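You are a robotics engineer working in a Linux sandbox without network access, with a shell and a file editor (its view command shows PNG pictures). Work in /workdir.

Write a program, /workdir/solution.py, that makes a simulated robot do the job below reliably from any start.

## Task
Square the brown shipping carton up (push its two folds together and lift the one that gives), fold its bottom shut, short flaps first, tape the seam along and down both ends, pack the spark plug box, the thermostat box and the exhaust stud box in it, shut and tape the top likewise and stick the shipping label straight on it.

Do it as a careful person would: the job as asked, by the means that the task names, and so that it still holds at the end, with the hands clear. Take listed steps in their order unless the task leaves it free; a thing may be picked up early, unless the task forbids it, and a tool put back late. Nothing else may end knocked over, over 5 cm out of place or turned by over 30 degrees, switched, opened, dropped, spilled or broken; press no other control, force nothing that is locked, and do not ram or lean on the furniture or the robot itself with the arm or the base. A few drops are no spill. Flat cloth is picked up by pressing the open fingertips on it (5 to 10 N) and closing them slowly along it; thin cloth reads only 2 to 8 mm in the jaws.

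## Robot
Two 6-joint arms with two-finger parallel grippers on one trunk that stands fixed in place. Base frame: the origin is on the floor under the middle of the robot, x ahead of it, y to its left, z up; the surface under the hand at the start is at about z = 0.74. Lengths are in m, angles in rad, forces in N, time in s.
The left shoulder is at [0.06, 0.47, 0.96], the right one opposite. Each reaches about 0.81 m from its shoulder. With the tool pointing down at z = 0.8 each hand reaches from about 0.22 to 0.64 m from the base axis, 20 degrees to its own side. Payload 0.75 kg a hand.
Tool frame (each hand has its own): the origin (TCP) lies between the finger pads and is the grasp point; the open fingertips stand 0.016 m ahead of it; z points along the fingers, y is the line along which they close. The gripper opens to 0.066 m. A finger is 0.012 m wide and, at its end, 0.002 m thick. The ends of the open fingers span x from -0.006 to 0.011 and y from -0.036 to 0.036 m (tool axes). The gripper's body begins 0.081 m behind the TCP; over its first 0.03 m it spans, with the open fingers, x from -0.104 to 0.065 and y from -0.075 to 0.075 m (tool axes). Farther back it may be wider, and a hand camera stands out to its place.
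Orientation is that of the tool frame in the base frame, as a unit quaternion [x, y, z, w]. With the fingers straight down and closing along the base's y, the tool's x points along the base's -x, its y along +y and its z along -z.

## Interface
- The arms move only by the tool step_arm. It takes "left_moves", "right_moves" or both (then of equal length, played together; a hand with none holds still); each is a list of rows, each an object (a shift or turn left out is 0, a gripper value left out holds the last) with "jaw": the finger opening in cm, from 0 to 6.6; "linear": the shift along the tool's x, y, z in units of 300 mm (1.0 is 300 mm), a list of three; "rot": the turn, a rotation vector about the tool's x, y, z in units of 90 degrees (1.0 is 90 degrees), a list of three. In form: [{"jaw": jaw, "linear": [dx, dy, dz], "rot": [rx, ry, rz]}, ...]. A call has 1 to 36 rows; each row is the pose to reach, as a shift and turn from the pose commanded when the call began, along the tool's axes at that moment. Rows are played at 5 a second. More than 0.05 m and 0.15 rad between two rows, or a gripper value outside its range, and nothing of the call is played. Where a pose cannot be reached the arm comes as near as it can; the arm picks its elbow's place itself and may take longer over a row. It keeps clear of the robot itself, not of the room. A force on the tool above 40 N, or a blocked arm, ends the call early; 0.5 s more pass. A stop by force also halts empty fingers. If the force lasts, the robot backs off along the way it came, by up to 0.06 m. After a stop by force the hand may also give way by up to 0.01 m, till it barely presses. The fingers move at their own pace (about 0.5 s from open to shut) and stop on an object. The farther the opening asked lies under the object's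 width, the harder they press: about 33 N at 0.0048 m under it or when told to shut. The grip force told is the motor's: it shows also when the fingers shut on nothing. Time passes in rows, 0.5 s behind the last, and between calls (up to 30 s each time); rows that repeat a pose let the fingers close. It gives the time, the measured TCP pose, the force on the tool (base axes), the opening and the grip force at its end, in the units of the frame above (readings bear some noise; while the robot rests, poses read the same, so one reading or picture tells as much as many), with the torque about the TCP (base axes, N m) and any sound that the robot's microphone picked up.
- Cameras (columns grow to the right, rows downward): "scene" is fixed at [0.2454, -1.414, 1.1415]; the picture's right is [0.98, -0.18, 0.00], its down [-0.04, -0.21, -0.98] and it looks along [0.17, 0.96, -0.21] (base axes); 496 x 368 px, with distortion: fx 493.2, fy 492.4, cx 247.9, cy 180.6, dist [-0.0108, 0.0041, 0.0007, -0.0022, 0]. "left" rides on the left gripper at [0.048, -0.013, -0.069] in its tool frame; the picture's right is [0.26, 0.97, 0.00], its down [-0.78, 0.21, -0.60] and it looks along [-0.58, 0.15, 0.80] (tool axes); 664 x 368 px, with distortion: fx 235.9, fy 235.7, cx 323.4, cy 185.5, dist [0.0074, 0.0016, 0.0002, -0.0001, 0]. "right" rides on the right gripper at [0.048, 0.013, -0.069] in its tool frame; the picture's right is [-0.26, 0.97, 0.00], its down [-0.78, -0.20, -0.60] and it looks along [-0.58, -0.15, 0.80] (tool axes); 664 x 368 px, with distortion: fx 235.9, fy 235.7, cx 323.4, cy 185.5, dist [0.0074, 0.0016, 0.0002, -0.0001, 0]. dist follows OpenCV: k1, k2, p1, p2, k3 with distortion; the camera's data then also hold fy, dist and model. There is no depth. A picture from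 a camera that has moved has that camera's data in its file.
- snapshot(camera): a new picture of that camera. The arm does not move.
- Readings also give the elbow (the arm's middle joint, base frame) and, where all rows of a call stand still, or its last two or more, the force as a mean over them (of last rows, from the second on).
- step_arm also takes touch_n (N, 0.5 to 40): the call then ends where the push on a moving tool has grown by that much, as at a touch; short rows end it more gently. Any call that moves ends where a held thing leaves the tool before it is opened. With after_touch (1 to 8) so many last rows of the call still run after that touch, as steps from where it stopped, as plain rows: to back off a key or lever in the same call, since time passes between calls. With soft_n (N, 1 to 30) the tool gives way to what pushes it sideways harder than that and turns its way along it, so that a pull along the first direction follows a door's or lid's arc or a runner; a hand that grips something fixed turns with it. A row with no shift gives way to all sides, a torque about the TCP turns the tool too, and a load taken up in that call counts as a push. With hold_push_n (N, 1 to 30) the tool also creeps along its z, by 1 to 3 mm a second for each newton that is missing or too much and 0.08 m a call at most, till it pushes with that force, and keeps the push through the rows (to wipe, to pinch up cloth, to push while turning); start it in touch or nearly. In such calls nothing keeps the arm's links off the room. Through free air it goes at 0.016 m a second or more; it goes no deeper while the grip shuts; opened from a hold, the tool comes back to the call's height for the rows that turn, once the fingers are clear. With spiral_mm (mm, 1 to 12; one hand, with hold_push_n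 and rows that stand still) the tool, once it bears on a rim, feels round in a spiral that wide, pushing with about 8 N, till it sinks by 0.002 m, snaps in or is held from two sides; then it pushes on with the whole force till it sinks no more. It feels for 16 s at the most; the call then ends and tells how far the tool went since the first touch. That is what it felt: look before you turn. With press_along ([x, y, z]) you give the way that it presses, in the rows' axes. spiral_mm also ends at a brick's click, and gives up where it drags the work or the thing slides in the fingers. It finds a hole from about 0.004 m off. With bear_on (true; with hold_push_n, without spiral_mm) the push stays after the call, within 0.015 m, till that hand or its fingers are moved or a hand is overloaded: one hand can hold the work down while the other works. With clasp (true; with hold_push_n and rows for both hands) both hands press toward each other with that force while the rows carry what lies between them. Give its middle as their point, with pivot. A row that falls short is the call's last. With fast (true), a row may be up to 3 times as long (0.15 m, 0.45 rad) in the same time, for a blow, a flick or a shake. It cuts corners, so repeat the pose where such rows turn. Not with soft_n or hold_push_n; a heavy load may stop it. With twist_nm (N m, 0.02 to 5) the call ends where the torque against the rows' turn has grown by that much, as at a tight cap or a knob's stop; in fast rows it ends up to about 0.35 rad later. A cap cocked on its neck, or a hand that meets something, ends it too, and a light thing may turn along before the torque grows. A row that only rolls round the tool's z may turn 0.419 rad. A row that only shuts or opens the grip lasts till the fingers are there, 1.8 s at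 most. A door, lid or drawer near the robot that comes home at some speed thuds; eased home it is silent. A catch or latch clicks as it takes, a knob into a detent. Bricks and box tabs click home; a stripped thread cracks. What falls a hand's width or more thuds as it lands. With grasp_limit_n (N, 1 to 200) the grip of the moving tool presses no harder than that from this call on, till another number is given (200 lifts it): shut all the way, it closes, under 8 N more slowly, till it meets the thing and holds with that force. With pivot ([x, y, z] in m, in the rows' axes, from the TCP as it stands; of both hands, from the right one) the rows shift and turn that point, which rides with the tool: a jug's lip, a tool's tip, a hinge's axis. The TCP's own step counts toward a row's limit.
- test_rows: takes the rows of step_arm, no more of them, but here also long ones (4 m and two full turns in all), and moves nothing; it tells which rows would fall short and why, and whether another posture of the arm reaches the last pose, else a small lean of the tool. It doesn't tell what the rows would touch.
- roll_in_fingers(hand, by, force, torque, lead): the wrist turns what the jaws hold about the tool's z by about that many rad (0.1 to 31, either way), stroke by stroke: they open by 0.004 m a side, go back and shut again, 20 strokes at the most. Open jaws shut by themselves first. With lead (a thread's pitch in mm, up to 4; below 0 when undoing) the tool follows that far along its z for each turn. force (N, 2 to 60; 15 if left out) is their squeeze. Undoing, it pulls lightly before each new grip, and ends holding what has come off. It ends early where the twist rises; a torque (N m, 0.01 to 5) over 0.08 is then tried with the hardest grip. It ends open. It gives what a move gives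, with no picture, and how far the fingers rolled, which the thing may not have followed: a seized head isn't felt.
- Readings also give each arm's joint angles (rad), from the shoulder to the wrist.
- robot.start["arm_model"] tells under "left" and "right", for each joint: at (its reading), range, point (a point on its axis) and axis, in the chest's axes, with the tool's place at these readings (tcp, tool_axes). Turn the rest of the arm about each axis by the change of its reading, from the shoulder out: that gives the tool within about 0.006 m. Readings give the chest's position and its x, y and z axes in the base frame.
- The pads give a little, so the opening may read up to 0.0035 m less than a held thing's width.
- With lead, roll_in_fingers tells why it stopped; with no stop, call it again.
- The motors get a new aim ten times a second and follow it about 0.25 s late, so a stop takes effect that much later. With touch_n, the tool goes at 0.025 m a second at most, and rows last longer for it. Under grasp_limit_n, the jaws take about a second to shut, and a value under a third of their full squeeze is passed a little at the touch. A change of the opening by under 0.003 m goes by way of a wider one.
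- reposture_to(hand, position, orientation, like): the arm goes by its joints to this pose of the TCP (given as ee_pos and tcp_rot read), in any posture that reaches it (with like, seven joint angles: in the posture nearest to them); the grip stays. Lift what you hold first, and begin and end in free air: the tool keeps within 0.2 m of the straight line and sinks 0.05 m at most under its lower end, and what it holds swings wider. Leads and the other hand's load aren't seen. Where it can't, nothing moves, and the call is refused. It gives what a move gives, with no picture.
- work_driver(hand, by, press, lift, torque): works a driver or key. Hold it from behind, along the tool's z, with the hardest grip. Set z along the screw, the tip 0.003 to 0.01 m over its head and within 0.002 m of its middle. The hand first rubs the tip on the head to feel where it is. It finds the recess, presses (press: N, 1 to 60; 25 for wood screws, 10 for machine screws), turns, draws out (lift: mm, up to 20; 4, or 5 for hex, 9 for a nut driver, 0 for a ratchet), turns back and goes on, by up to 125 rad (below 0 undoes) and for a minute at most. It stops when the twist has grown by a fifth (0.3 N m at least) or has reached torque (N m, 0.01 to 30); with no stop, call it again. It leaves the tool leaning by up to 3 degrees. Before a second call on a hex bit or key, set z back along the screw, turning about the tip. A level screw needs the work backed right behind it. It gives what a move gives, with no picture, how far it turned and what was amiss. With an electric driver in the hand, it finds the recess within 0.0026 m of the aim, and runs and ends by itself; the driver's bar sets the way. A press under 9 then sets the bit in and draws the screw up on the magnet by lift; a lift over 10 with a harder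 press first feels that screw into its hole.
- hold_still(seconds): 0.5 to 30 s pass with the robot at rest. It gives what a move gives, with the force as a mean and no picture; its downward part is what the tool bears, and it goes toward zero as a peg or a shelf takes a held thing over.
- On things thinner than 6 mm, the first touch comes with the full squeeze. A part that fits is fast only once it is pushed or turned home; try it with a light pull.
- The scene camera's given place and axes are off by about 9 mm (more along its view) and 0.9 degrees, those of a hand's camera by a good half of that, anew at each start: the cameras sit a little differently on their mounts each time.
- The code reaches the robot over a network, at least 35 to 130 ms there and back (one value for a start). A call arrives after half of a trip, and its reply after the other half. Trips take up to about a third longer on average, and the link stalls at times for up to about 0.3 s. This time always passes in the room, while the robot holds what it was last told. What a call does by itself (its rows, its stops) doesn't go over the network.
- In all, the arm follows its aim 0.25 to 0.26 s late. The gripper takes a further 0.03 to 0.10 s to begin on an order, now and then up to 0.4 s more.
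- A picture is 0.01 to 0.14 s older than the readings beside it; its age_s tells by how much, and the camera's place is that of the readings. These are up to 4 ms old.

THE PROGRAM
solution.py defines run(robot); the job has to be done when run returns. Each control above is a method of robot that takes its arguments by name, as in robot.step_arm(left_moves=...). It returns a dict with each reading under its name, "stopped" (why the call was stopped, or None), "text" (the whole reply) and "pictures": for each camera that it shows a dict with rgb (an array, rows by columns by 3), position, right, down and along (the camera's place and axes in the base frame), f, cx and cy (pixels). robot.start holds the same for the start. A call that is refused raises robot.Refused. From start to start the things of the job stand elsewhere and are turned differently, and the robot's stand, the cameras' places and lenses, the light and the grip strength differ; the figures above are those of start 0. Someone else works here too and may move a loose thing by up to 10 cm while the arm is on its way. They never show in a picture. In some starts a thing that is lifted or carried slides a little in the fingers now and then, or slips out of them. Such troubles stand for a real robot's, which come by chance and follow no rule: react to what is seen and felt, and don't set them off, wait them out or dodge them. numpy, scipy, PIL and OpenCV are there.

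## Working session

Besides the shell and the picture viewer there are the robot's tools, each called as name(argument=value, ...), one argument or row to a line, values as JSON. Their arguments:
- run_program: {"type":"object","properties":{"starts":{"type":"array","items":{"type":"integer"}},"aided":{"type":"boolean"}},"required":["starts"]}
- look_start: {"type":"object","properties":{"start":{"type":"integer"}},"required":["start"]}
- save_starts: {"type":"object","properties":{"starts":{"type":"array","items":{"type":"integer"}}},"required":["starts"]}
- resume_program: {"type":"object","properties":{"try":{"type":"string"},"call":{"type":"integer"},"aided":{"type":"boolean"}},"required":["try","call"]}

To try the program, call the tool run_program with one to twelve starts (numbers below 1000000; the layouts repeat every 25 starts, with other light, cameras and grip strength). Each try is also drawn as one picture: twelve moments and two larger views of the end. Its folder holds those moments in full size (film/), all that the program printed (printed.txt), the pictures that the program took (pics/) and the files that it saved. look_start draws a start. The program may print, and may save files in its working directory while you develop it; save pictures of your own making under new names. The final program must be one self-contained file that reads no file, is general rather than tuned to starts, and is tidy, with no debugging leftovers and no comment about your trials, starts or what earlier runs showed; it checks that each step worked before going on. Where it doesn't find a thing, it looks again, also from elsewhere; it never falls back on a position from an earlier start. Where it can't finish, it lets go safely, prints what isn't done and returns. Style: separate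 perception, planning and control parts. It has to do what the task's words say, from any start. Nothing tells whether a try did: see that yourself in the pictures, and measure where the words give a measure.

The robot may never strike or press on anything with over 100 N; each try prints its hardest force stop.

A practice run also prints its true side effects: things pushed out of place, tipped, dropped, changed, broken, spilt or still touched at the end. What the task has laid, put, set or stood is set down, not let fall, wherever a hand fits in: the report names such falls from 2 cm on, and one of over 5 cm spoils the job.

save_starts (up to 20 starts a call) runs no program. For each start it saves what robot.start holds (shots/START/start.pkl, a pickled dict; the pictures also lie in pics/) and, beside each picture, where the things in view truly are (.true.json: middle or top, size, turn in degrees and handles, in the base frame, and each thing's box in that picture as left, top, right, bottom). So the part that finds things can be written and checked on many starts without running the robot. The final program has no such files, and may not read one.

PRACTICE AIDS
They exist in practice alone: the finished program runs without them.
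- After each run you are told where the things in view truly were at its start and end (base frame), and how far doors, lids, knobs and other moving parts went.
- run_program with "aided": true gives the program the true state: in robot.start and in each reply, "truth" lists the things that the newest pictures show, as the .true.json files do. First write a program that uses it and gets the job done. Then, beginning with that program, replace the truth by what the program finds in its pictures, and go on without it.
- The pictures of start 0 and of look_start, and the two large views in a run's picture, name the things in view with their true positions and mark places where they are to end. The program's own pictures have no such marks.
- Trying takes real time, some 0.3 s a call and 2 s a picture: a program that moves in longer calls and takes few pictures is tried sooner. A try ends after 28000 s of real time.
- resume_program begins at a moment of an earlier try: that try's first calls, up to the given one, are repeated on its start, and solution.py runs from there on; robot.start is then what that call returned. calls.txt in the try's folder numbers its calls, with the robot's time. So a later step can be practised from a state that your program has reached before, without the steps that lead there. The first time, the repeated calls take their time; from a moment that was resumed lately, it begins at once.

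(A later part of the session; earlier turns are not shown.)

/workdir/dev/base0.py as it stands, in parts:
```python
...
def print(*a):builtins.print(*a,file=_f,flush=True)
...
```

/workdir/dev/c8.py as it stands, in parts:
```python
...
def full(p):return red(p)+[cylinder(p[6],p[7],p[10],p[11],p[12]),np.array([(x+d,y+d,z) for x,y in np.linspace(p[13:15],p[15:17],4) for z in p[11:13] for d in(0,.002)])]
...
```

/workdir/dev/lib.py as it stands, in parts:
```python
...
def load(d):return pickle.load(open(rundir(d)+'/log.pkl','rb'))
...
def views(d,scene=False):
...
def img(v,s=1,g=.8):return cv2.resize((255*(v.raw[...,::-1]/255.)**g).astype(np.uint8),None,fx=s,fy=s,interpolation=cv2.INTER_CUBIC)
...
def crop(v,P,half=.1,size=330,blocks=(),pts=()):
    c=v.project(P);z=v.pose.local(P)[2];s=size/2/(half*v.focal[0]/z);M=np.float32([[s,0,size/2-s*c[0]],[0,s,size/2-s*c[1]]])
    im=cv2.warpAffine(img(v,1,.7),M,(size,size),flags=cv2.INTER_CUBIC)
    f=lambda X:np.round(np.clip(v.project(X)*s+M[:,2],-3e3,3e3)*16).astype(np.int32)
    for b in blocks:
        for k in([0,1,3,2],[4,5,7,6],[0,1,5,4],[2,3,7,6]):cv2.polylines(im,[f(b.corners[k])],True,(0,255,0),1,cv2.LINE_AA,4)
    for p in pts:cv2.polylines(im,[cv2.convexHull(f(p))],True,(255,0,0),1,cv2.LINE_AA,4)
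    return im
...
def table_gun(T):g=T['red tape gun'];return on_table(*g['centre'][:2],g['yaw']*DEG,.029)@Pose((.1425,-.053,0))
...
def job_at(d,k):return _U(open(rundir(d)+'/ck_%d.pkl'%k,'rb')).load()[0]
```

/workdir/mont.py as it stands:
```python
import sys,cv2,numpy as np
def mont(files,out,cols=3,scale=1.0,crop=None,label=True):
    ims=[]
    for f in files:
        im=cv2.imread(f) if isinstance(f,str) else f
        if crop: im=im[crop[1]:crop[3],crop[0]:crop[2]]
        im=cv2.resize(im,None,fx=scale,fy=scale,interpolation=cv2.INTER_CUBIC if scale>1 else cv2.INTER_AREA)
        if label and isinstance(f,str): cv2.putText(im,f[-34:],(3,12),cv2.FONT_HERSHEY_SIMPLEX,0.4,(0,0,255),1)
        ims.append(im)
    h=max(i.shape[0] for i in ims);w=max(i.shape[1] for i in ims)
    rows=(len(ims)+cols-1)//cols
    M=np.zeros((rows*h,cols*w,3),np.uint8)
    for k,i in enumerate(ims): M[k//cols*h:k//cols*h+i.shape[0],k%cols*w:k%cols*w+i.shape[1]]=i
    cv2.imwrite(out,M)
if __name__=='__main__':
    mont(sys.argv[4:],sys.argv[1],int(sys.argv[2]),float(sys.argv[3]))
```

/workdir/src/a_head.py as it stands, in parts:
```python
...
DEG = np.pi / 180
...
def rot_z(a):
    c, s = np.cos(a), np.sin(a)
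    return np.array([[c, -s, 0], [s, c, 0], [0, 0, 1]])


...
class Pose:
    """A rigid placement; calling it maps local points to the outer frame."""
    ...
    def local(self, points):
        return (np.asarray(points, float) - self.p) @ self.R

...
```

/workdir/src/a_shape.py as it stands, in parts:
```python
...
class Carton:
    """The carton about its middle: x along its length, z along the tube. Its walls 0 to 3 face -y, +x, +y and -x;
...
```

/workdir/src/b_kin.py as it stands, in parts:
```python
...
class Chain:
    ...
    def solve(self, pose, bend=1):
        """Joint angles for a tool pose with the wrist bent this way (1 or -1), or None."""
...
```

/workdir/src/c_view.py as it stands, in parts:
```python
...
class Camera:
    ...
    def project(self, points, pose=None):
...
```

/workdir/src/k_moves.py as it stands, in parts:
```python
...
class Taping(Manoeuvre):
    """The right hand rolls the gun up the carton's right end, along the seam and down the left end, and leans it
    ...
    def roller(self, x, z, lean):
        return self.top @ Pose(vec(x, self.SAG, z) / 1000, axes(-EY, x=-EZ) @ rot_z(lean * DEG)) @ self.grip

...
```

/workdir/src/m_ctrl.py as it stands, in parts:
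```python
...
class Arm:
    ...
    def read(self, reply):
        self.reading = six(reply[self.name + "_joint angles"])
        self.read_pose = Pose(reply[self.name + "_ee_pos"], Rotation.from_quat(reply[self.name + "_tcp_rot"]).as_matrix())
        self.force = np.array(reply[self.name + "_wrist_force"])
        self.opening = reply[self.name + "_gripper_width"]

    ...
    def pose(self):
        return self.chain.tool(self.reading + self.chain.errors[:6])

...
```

View /workdir/v/a.png

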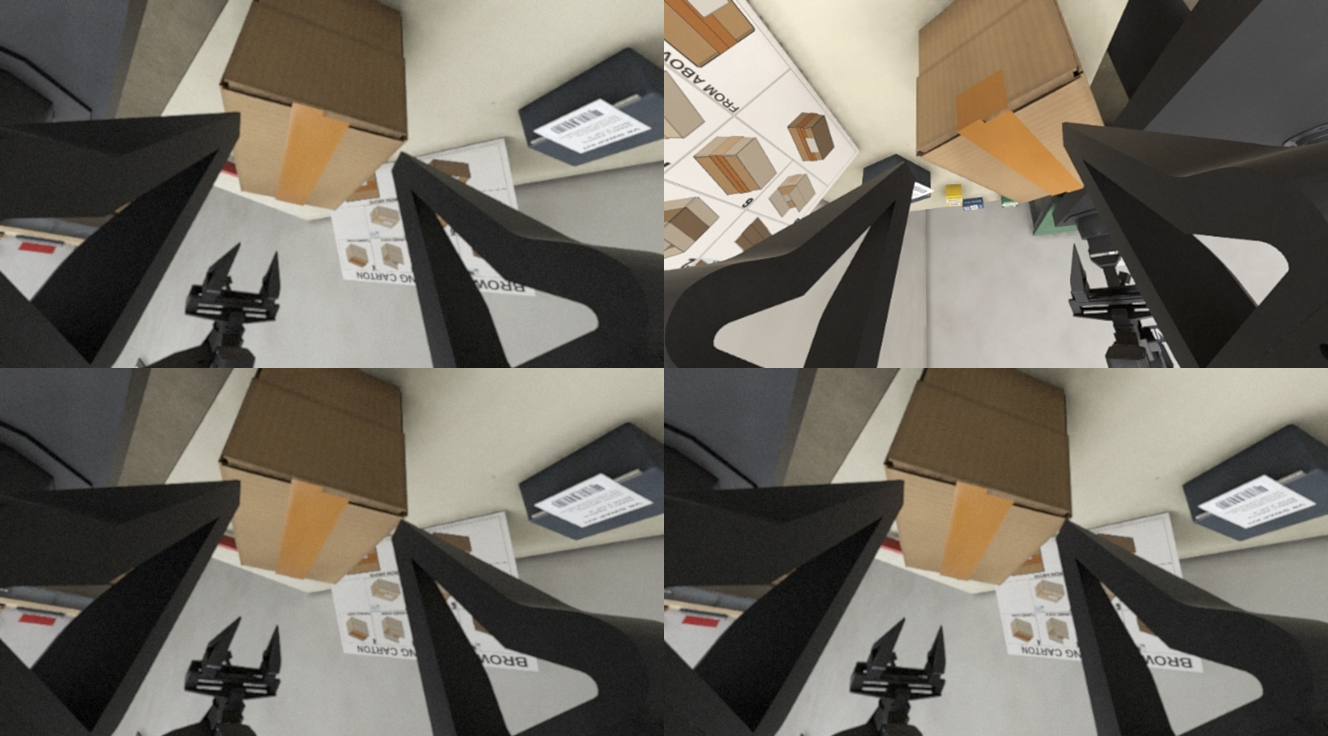

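```bash
cd /workdir && export OMP_NUM_THREADS=1 && grep -n "GUN" src/*.py | head -30; sed -n '/^GUN_HEIGHT/,/^def find_feeder/p' src/e_things.py | head -110; cat > /tmp/a.py <<'E'
exec(open('/workdir/dev/lib.py').read())
V=[v for v in views('056_start27') if v.n in(175,177,190,257)]
G=table_gun(V[0].T)
ims=[crop(V[0],G((-.14,.04,0)),.17,440),crop(V[2],np.array(V[2].T['red tape gun']['centre']),.17,440),crop(V[3],np.array(V[3].T['red tape gun']['centre']),.17,440)]
cv2.imwrite('/workdir/v/a.png',np.hstack(ims))
print(V[0].T['red tape gun']);print(RC.low/DEG,RC.high/DEG)
for d in sorted(glob.glob('/workdir/runs/04[5-9]*')):
    try:print(d[14:],max(e['r'].get('right_grasp_force',0) for e in load(d[14:])),max(e['r'].get('left_grasp_force',0) for e in load(d[14:])),end='; ')
    except Exception as e:pass
E
python3 /tmp/a.py
```

```text
src/e_things.py:13:GUN_HEIGHT = 0.029
src/e_things.py:14:GUN_RED = [Block(Pose((-0.2265, 0.0345, 0)), (0.133, 0.021, 0.032)).edges, cylinder(-0.1045, 0.0625, 0.038, 0.025),
src/e_things.py:16:GUN_TAPE = [cylinder(-0.1045, 0.0625, 0.0525, -0.024, 0.024),
src/e_things.py:18:GUN = Spheres([(0, 0, z, 0.015) for z in (-0.015, 0.015)], [(-0.03, 0.012, z, 0.022) for z in (-0.01, 0.01)],
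src/e_things.py:162:    red, tape = [pose(part) for part in GUN_RED], [pose(part) for part in GUN_TAPE]
src/e_things.py:174:        return on_table(*place, GUN_HEIGHT) @ Pose((0.17, -0.045, 0))
src/e_things.py:184:    regions = [view.covered(pose(part)) & ~view.robot_mask for part in GUN_RED[:2]]
src/e_things.py:191:    for colour, part in (("red", GUN_RED[0]), ("tape", GUN_TAPE[0])):
src/e_things.py:208:        for part in GUN_TAPE if gun else ():
src/f_world.py:17:        return self.furniture + ([GUN.at(self.gun)] if self.gun else [])
src/n_look.py:132:        world.gun = world.gun or on_table(*held.p[:2], held.yaw, GUN_HEIGHT)
src/p_job.py:355:        arm.load, self.world.gun = GUN.at(Taping.GRIP.inverse()), None
GUN_HEIGHT = 0.029
GUN_RED = [Block(Pose((-0.2265, 0.0345, 0)), (0.133, 0.021, 0.032)).edges, cylinder(-0.1045, 0.0625, 0.038, 0.025),
           Block(Pose((-0.172, 0.0345, -0.02)), (0.024, 0.021, 0.014)).corners, cylinder(-0.1045, 0.0625, 0.016, 0.029)[::3]]
GUN_TAPE = [cylinder(-0.1045, 0.0625, 0.0525, -0.024, 0.024),
            Block(Pose((-0.03, 0.026, 0), rot_z(-55 * DEG)), (0.075, 0.001, 0.048)).edges]
GUN = Spheres([(0, 0, z, 0.015) for z in (-0.015, 0.015)], [(-0.03, 0.012, z, 0.022) for z in (-0.01, 0.01)],
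              np.insert(cylinder(-0.1045, 0.0625, 0.026, 0)[::4], 3, 0.034, axis=1),
              [(x, 0.035, 0, 0.021) for x in np.arange(-0.28, -0.15, 0.028)])
# The angles at which the carton's short and long flaps come to rest in the course of the job.
FLAP_RESTS = np.array([(0, 0), (0, -53), (90, -53), (90, 0), (90, 42), (90, 90)]) * DEG


class Silhouette:
    """A thing's patch in one picture. A model, a list of convex sets of points, fits where it covers the patch's
    rim and shows nowhere on bare ground."""

    def __init__(self, view, mask, ground):
        self.view, self.camera, self.mask = view, view.pose, mask
        ground = ground | grown(ground, 9) & grown(mask, 9)
        self.astray = cv2.distanceTransform((ground & ~mask).astype(np.uint8), cv2.DIST_L2, 5).astype(float)
        rim = np.vstack(cv2.findContours(mask.astype(np.uint8), cv2.RETR_EXTERNAL, cv2.CHAIN_APPROX_NONE)[0])[:, 0]
        self.rim = rim[::max(2, len(rim) // 250)].astype(float)
        self.free = np.mean(view.shows(self.rim) & (sample(grown(view.robot_mask, 5), self.rim) == 0))

    def middle(self, height):
        return self.view.on_plane(self.rim, (TABLE + height) * EZ).mean(0)

    def misfit(self, parts):
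        pixels = self.view.project(np.vstack(parts), self.camera)
        uncovered = np.inf
        for part in np.split(pixels, np.cumsum([len(part) for part in parts[:-1]], dtype=int)):
            hull = part[cv2.convexHull(part.astype(np.float32), returnPoints=False)[:, 0]]
            normals = np.diff(hull, axis=0, append=hull[:1]) @ [[0, -1], [1, 0]]
            normals /= np.hypot(*normals.T)[:, None] + 1e-9
            uncovered = np.minimum(uncovered, (self.rim @ normals.T - (hull * normals).sum(1)).max(1))
        inside = np.clip(pixels, 0, self.view.size - 1)
        astray = map_coordinates(self.astray, inside.T[::-1], order=1) - np.abs(pixels - inside).sum(1)
        return np.maximum(np.concatenate([uncovered + 0.5, astray]), 0)


def fit_model(misfit, starts, spread, scales=(12, 4, 1.5)):
    """The parameters that fit best from any of the starts, and the share of points that are left far off."""
    fits = [(robust_fit(misfit, start, start, spread, scales[0]), start) for start in np.array(starts, float)]
    x, start = min(fits, key=lambda fit: np.log1p(misfit(fit[0]) ** 2 / 4).sum())
    for scale in scales[1:]:
        x = robust_fit(misfit, x, start, spread, scale)
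    return x, np.mean(misfit(x) > 3.5)


def all_misfits(silhouettes, parts):
    return np.concatenate([silhouette.misfit(parts) for silhouette in silhouettes])


def convex(mask):
    hull = cv2.convexHull(cv2.findNonZero(mask.astype(np.uint8)))
    return cv2.fillConvexPoly(np.zeros(mask.shape, np.uint8), hull, 1) > 0


def patch(view, mask, table, height, span, least):
    """The largest piece of a mask over the table, with the pieces within span of it; None if that is small."""
    count, labels, stats, middles = cv2.connectedComponentsWithStats(mask.astype(np.uint8))
    if count < 2:
        return None
    places = view.on_plane(middles[1:], (TABLE + height) * EZ)
    depth = view.pose.local(places)[:, 2]
    area = stats[1:, cv2.CC_STAT_AREA] * (depth / view.focal[0]) ** 2
    area *= (depth > 0) & (depth < 0.7) & (table.distance(places - height * EZ) < 0.02)
    near = (np.linalg.norm(places - places[area.argmax()], axis=1) < span) & (area > 0.03 * area.max())
    return np.isin(labels, 1 + np.flatnonzero(near)) if area[near].sum() > least else None


def pieces_at(mask, expected, least):
    """The pieces of a mask that overlap most with where a thing is expected; None if by fewer pixels than least."""
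    labels = cv2.connectedComponents(mask.astype(np.uint8))[1]
    overlap = np.bincount(labels[expected], minlength=2)[1:]
    return np.isin(labels, 1 + np.flatnonzero(overlap > 0.15 * overlap.max())) if overlap.max() > least else None


def convex_silhouettes(views, mask_of, table, height, span, least):
    """The best few silhouettes of a convex thing that agree on where it is, and that place."""
    masks = [(view, patch(view, mask_of(view), table, height, span, least)) for view in views]
    found = [Silhouette(view, convex(mask), view.table_mask) for view, mask in masks if mask is not None]
    found = [silhouette for silhouette in found if silhouette.free > 0.45]
    if not found:
        return [], None
    places = np.array([silhouette.middle(height) for silhouette in found])
    worth = np.array([s.free ** 4 / np.linalg.norm(s.camera.p - place) for s, place in zip(found, places)])
    agree = np.linalg.norm(places[:, None] - places, axis=2) < 0.05
    anchor = (agree @ worth + worth).argmax()
    return [found[i] for i in np.argsort(-worth) if agree[anchor, i]][:4], places[anchor, :2]


def find_table(views):
    """The table's top as a flat Block; its edges are where the brightness drops."""
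    top = TopView(0, cell=0.005, y=(-1.05, 0.8))
    light = top.votes(views, lambda view: view.light)
    x, y = top.points[:, 0, 0], top.points[0, :, 1]

    def edge(places, profile, allowed):
        return places[allowed][np.convolve(profile, [1, 1, 1, 0, -1, -1, -1], "same")[allowed].argmax()]
    front = edge(x, np.median(light[:, np.abs(y + 0.2) < 0.5], 1), x < 0.4)
    along = np.median(light[(x > front) & (x < 0.75)], 0)
    right, left = edge(y, along, (y > -1) & (y < -0.6)), edge(y, -along, (y > 0.15) & (y < 0.75))
    return Block(on_table(front + 0.33, (left + right) / 2, 0), (0.66, left - right, 0))


def find_goods(name, views, table, floor=0.0):
    """One of the small boxes as a Block, on whichever face it lies, or None."""
    colour, size = GOODS[name]
    silhouettes, middle = convex_silhouettes(views, lambda view: view.mask(colour), table, floor + 0.025, size[1], 0.0006)
{'name': 'red tape gun', 'centre': [0.454, -0.536, 0.769], 'size': [0.307, 0.125, 0.058], 'yaw': 10.0, 'tilt': 0, 'foot_top_z': [0.74, 0.798], 'handles': [[0.365, -0.569, 0.769]], 'n': 175}
[-167.5518  -96.5514    9.4486 -167.5518  -97.5518 -167.5518] [167.5518  62.5515 170.5518 167.5518 118.5513 167.5518]
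046_start12 9.5 33.8; 046_start13 9.0 27.6; 046_start15 10.8 21.5; 046_start16 10.2 29.5; 046_start17 8.9 26.4; 046_start18 9.0 25.7; 046_start19 0.2 33.3; 046_start20 10.1 25.5; 046_start21 9.9 33.6; 046_start22 9.4 29.7; 046_start23 10.8 23.3; 047_start13 27.6 27.5; 047_start15 10.8 21.5; 047_start19 33.4 33.6; 047_start2 33.7 33.8; 048_start19 0.1 0.2; 049_start0 33.6 33.5; 049_start13 28.0 27.6; 049_start15 21.5 21.5; 049_start19 33.7 33.6; 
```

View /workdir/v/a.png

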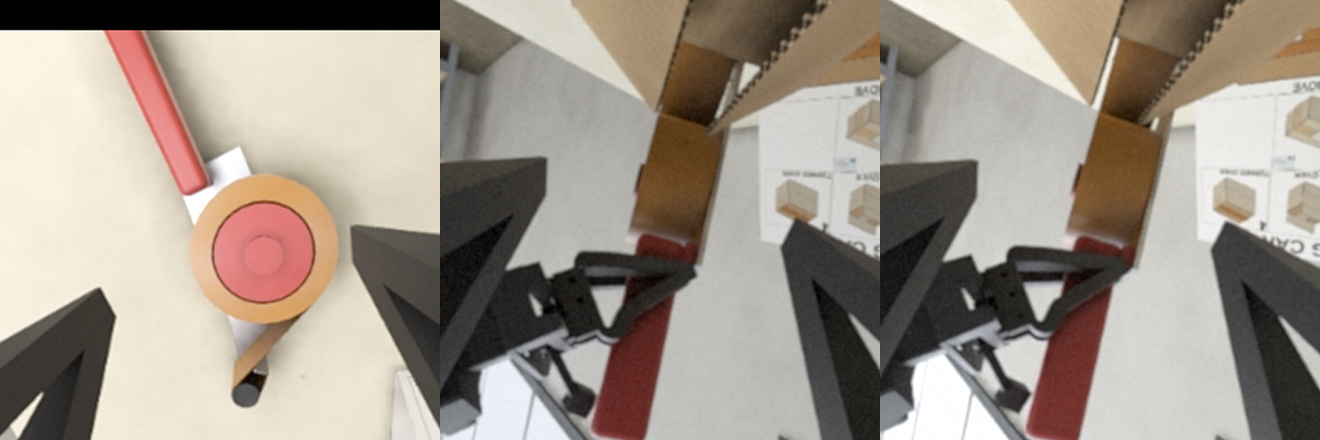

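```bash
cd /workdir && export OMP_NUM_THREADS=1 && cat > /tmp/a.py <<'E'
exec(open('/workdir/dev/lib.py').read())
V=[v for v in views('056_start27') if v.n in(33,175,177,219)]
ims=[]
for v in V[:4]:
    G=table_gun(v.T)
    X,Y=np.meshgrid(np.arange(-.2,.03,.00036),np.arange(.09,-.03,-.00036))
    P=G(np.c_[X.ravel(),Y.ravel(),np.full(X.size,-.026)]);uv=v.project(P).reshape(*X.shape,2).astype(np.float32)
    im=cv2.remap(img(v,1,1.2),uv,None,cv2.INTER_CUBIC)
    f=lambda x,y:(int((x+.2)/.00036),int((.09-y)/.00036))
    for x in np.arange(-.2,.03,.02):
        for y in np.arange(-.02,.09,.02):cv2.circle(im,f(x,y),2 if abs(y)<1e-6 else 1,(255,0,0),-1)
    cv2.circle(im,f(0,0),int(.011/.00036),(0,255,0),1);ims.append(im);print(G.local(v.pose.p))
cv2.imwrite('/workdir/v/a.png',np.vstack([np.hstack(ims[:2]),np.hstack(ims[2:])]))
J=job_at('056_start27',4);l,r=J.arms
for h in(.866,.792):
  for st in((.38,-.17,-59),):
    p=Taping(J.arms,Carton(Pose((st[0],st[1],h),rot_z(st[2]*DEG))))
    for z in(-54,-3):
     for L in(16,12,8,4,0,-5,-10,-20):
        print(h,z,L,*[None if q is None else (q/DEG).round() for q in [r.chain.solve(p.roller(110,z,L),b) for b in(1,-1)]])
E
python3 /tmp/a.py; grep "roll 101" runs/050*/out.txt | cut -c1-120
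```

```text
[-0.2342  0.1006  0.3106]
[-0.1638  0.0758  0.2991]
[-0.2942  0.0502  0.0734]
[-0.1802  0.0774  0.3042]
0.866 -54 16 [  37.  -12.  124.  -55.   17. -137.] [ 37. -12. 124. 125. -17.  43.]
0.866 -54 12 [  33.  -12.  124.  -38.   13. -152.] [ 33. -12. 124. 142. -13.  28.]
0.866 -54 8 None [ 29. -12. 124. 167. -11.   5.]
0.866 -54 4 [ 25. -12. 124.  16.  12. 157.] [  25.  -12.  124. -164.  -12.  -23.]
0.866 -54 0 [ 20. -11. 124.  39.  14. 136.] [  20.  -11.  124. -141.  -14.  -44.]
0.866 -54 -5 [ 15. -10. 123.  55.  19. 122.] [  15.  -10.  123. -125.  -19.  -58.]
0.866 -54 -10 [ 11.  -8. 122.  65.  25. 114.] [  11.   -8.  122. -115.  -25.  -66.]
0.866 -54 -20 [  3.  -3. 121.  75.  36. 108.] [   3.   -3.  121. -105.  -36.  -72.]
0.866 -3 16 [  37.  -15.  117.  -35.   25. -157.] [ 37. -15. 117. 145. -25.  23.]
0.866 -3 12 None [ 33. -15. 117. 158. -22.  12.]
0.866 -3 8 None None
0.866 -3 4 [ 25. -15. 116.   9.  22. 165.] None
0.866 -3 0 [ 20. -14. 116.  23.  23. 153.] [  20.  -14.  116. -157.  -23.  -27.]
0.866 -3 -5 [ 15. -13. 116.  37.  26. 141.] [  15.  -13.  116. -143.  -26.  -39.]
0.866 -3 -10 [ 11. -11. 115.  48.  30. 133.] [  11.  -11.  115. -132.  -30.  -47.]
0.866 -3 -20 [  3.  -7. 114.  63.  39. 123.] [   3.   -7.  114. -117.  -39.  -57.]
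0.792 -54 16 [  37.   -4.  132. -112.   15.  -77.] [ 37.  -4. 132.  68. -15. 103.]
0.792 -54 12 [  33.   -4.  132. -123.   10.  -66.] [ 33.  -4. 132.  57. -10. 114.]
0.792 -54 8 [  29.   -5.  132. -153.    6.  -34.] [ 29.  -5. 132.  27.  -6. 146.]
0.792 -54 4 [ 25.  -4. 132. 146.   6.  27.] [  25.   -4.  132.  -34.   -6. -153.]
0.792 -54 0 [ 20.  -4. 132. 117.  10.  57.] [  20.   -4.  132.  -63.  -10. -123.]
0.792 -54 -5 [ 15.  -2. 131. 105.  16.  70.] [  15.   -2.  131.  -75.  -16. -110.]
0.792 -54 -10 [ 11.   0. 130. 101.  23.  75.] [  11.    0.  130.  -79.  -23. -105.]
0.792 -54 -20 [  3.   6. 127.  97.  34.  82.] [  3.   6. 127. -83. -34. -98.]
0.792 -3 16 [  37.  -10.  127.  -70.   15. -121.] [ 37. -10. 127. 110. -15.  59.]
0.792 -3 12 [  33.  -10.  127.  -55.   10. -134.] [ 33. -10. 127. 125. -10.  46.]
0.792 -3 8 [  29.  -10.  127.  -22.    7. -166.] [ 29. -10. 127. 158.  -7.  14.]
0.792 -3 4 [ 25. -10. 127.  27.   7. 146.] [  25.  -10.  127. -153.   -7.  -34.]
0.792 -3 0 [ 20.  -9. 126.  54.  11. 120.] [  20.   -9.  126. -126.  -11.  -60.]
0.792 -3 -5 [ 15.  -8. 126.  68.  17. 108.] [  15.   -8.  126. -112.  -17.  -72.]
0.792 -3 -10 [ 11.  -6. 125.  75.  23. 103.] [  11.   -6.  125. -105.  -23.  -77.]
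0.792 -3 -20 [  3.  -1. 123.  81.  35. 100.] [  3.  -1. 123. -99. -35. -80.]
[217 384s] roll 101,-54,12 K -3,-1,-1 true 124,-4,-56 read 120,2,-55 lean 16,-2 F 8,5,-15 fl 90,90
[218 387s] roll 101,-3,16 K -2,0,-1 true 114,0,2 read 111,6,2 lean 19,0 F 4,3,-10 fl 90,90
```

View /workdir/v/a.png

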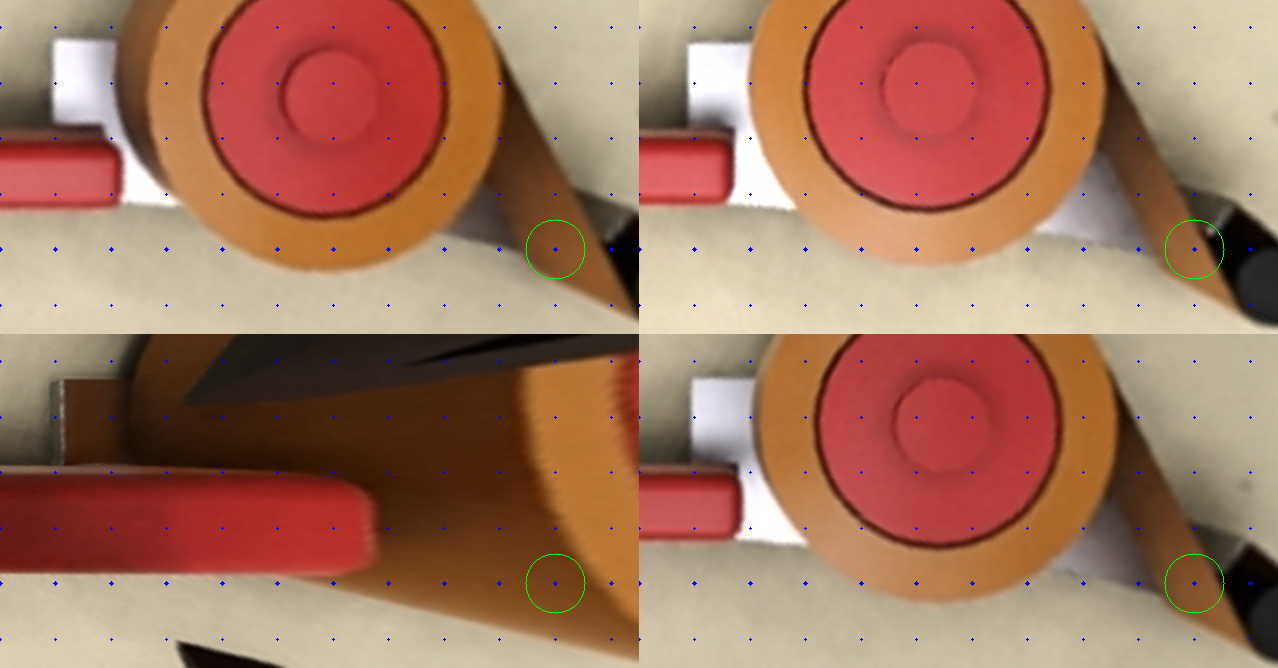

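```bash
cd /workdir; wc -l src/*.py; ls dev; cat mk.sh; ls runs | tail -8
```

```text
   146 src/a_head.py
   126 src/a_shape.py
    91 src/b_kin.py
   218 src/c_view.py
   151 src/d_calib.py
   335 src/e_things.py
    27 src/f_world.py
    54 src/h_plan.py
   117 src/i_route.py
    66 src/j_grasp.py
   319 src/k_moves.py
   236 src/l_layout.py
   306 src/m_ctrl.py
   191 src/n_look.py
   527 src/p_job.py
    12 src/q_run.py
  2922 total
an.py
base0.py
c1.py
c2.py
c3.py
c4.py
c5.py
c6.py
c7.py
c8.py
cal1.py
cal2.py
col.py
dry.py
dry0.py
dry1.py
dry_patch.py
e1.py
e2.py
e3.py
ed.py
exp.py
exp_station.py
fing.py
fit0.py
gs.py
harness.py
harness_old.py
hv.py
ident.py
ident2.py
kin.py
kp.py
kp2.py
lg.py
lib.py
old1.py
old2.py
old3.py
s.sh
t1.py
t10.py
t11.py
t12.py
t13.py
t2.py
t3.py
t4.py
t5.py
t6.py
t7.py
t8.py
t9.py
top.py
tq.py
truth.py
w1.py
w2.py
w3.py
#!/bin/bash
# usage: mk.sh LAST [rundir:checkpoint ...]
cd /workdir; cat src/*.py dev/harness.py dev/truth.py dev/exp.py > solution.py
echo "LAST=$1;RESUME=[]" >> solution.py; shift
for a in "$@"; do d=${a%:*}; k=${a#*:}; l=$(grep "CHECKPOINT $k " runs/$d/out.txt); echo "$d $l"; echo "RESUME.append(('$d',$k,${l##* }))" >> solution.py; done
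python3 -m py_compile solution.py; date +%T
051_start19
052_start19
053_start19
054_start19
055_start26
055_start28
056_start25
056_start27
```

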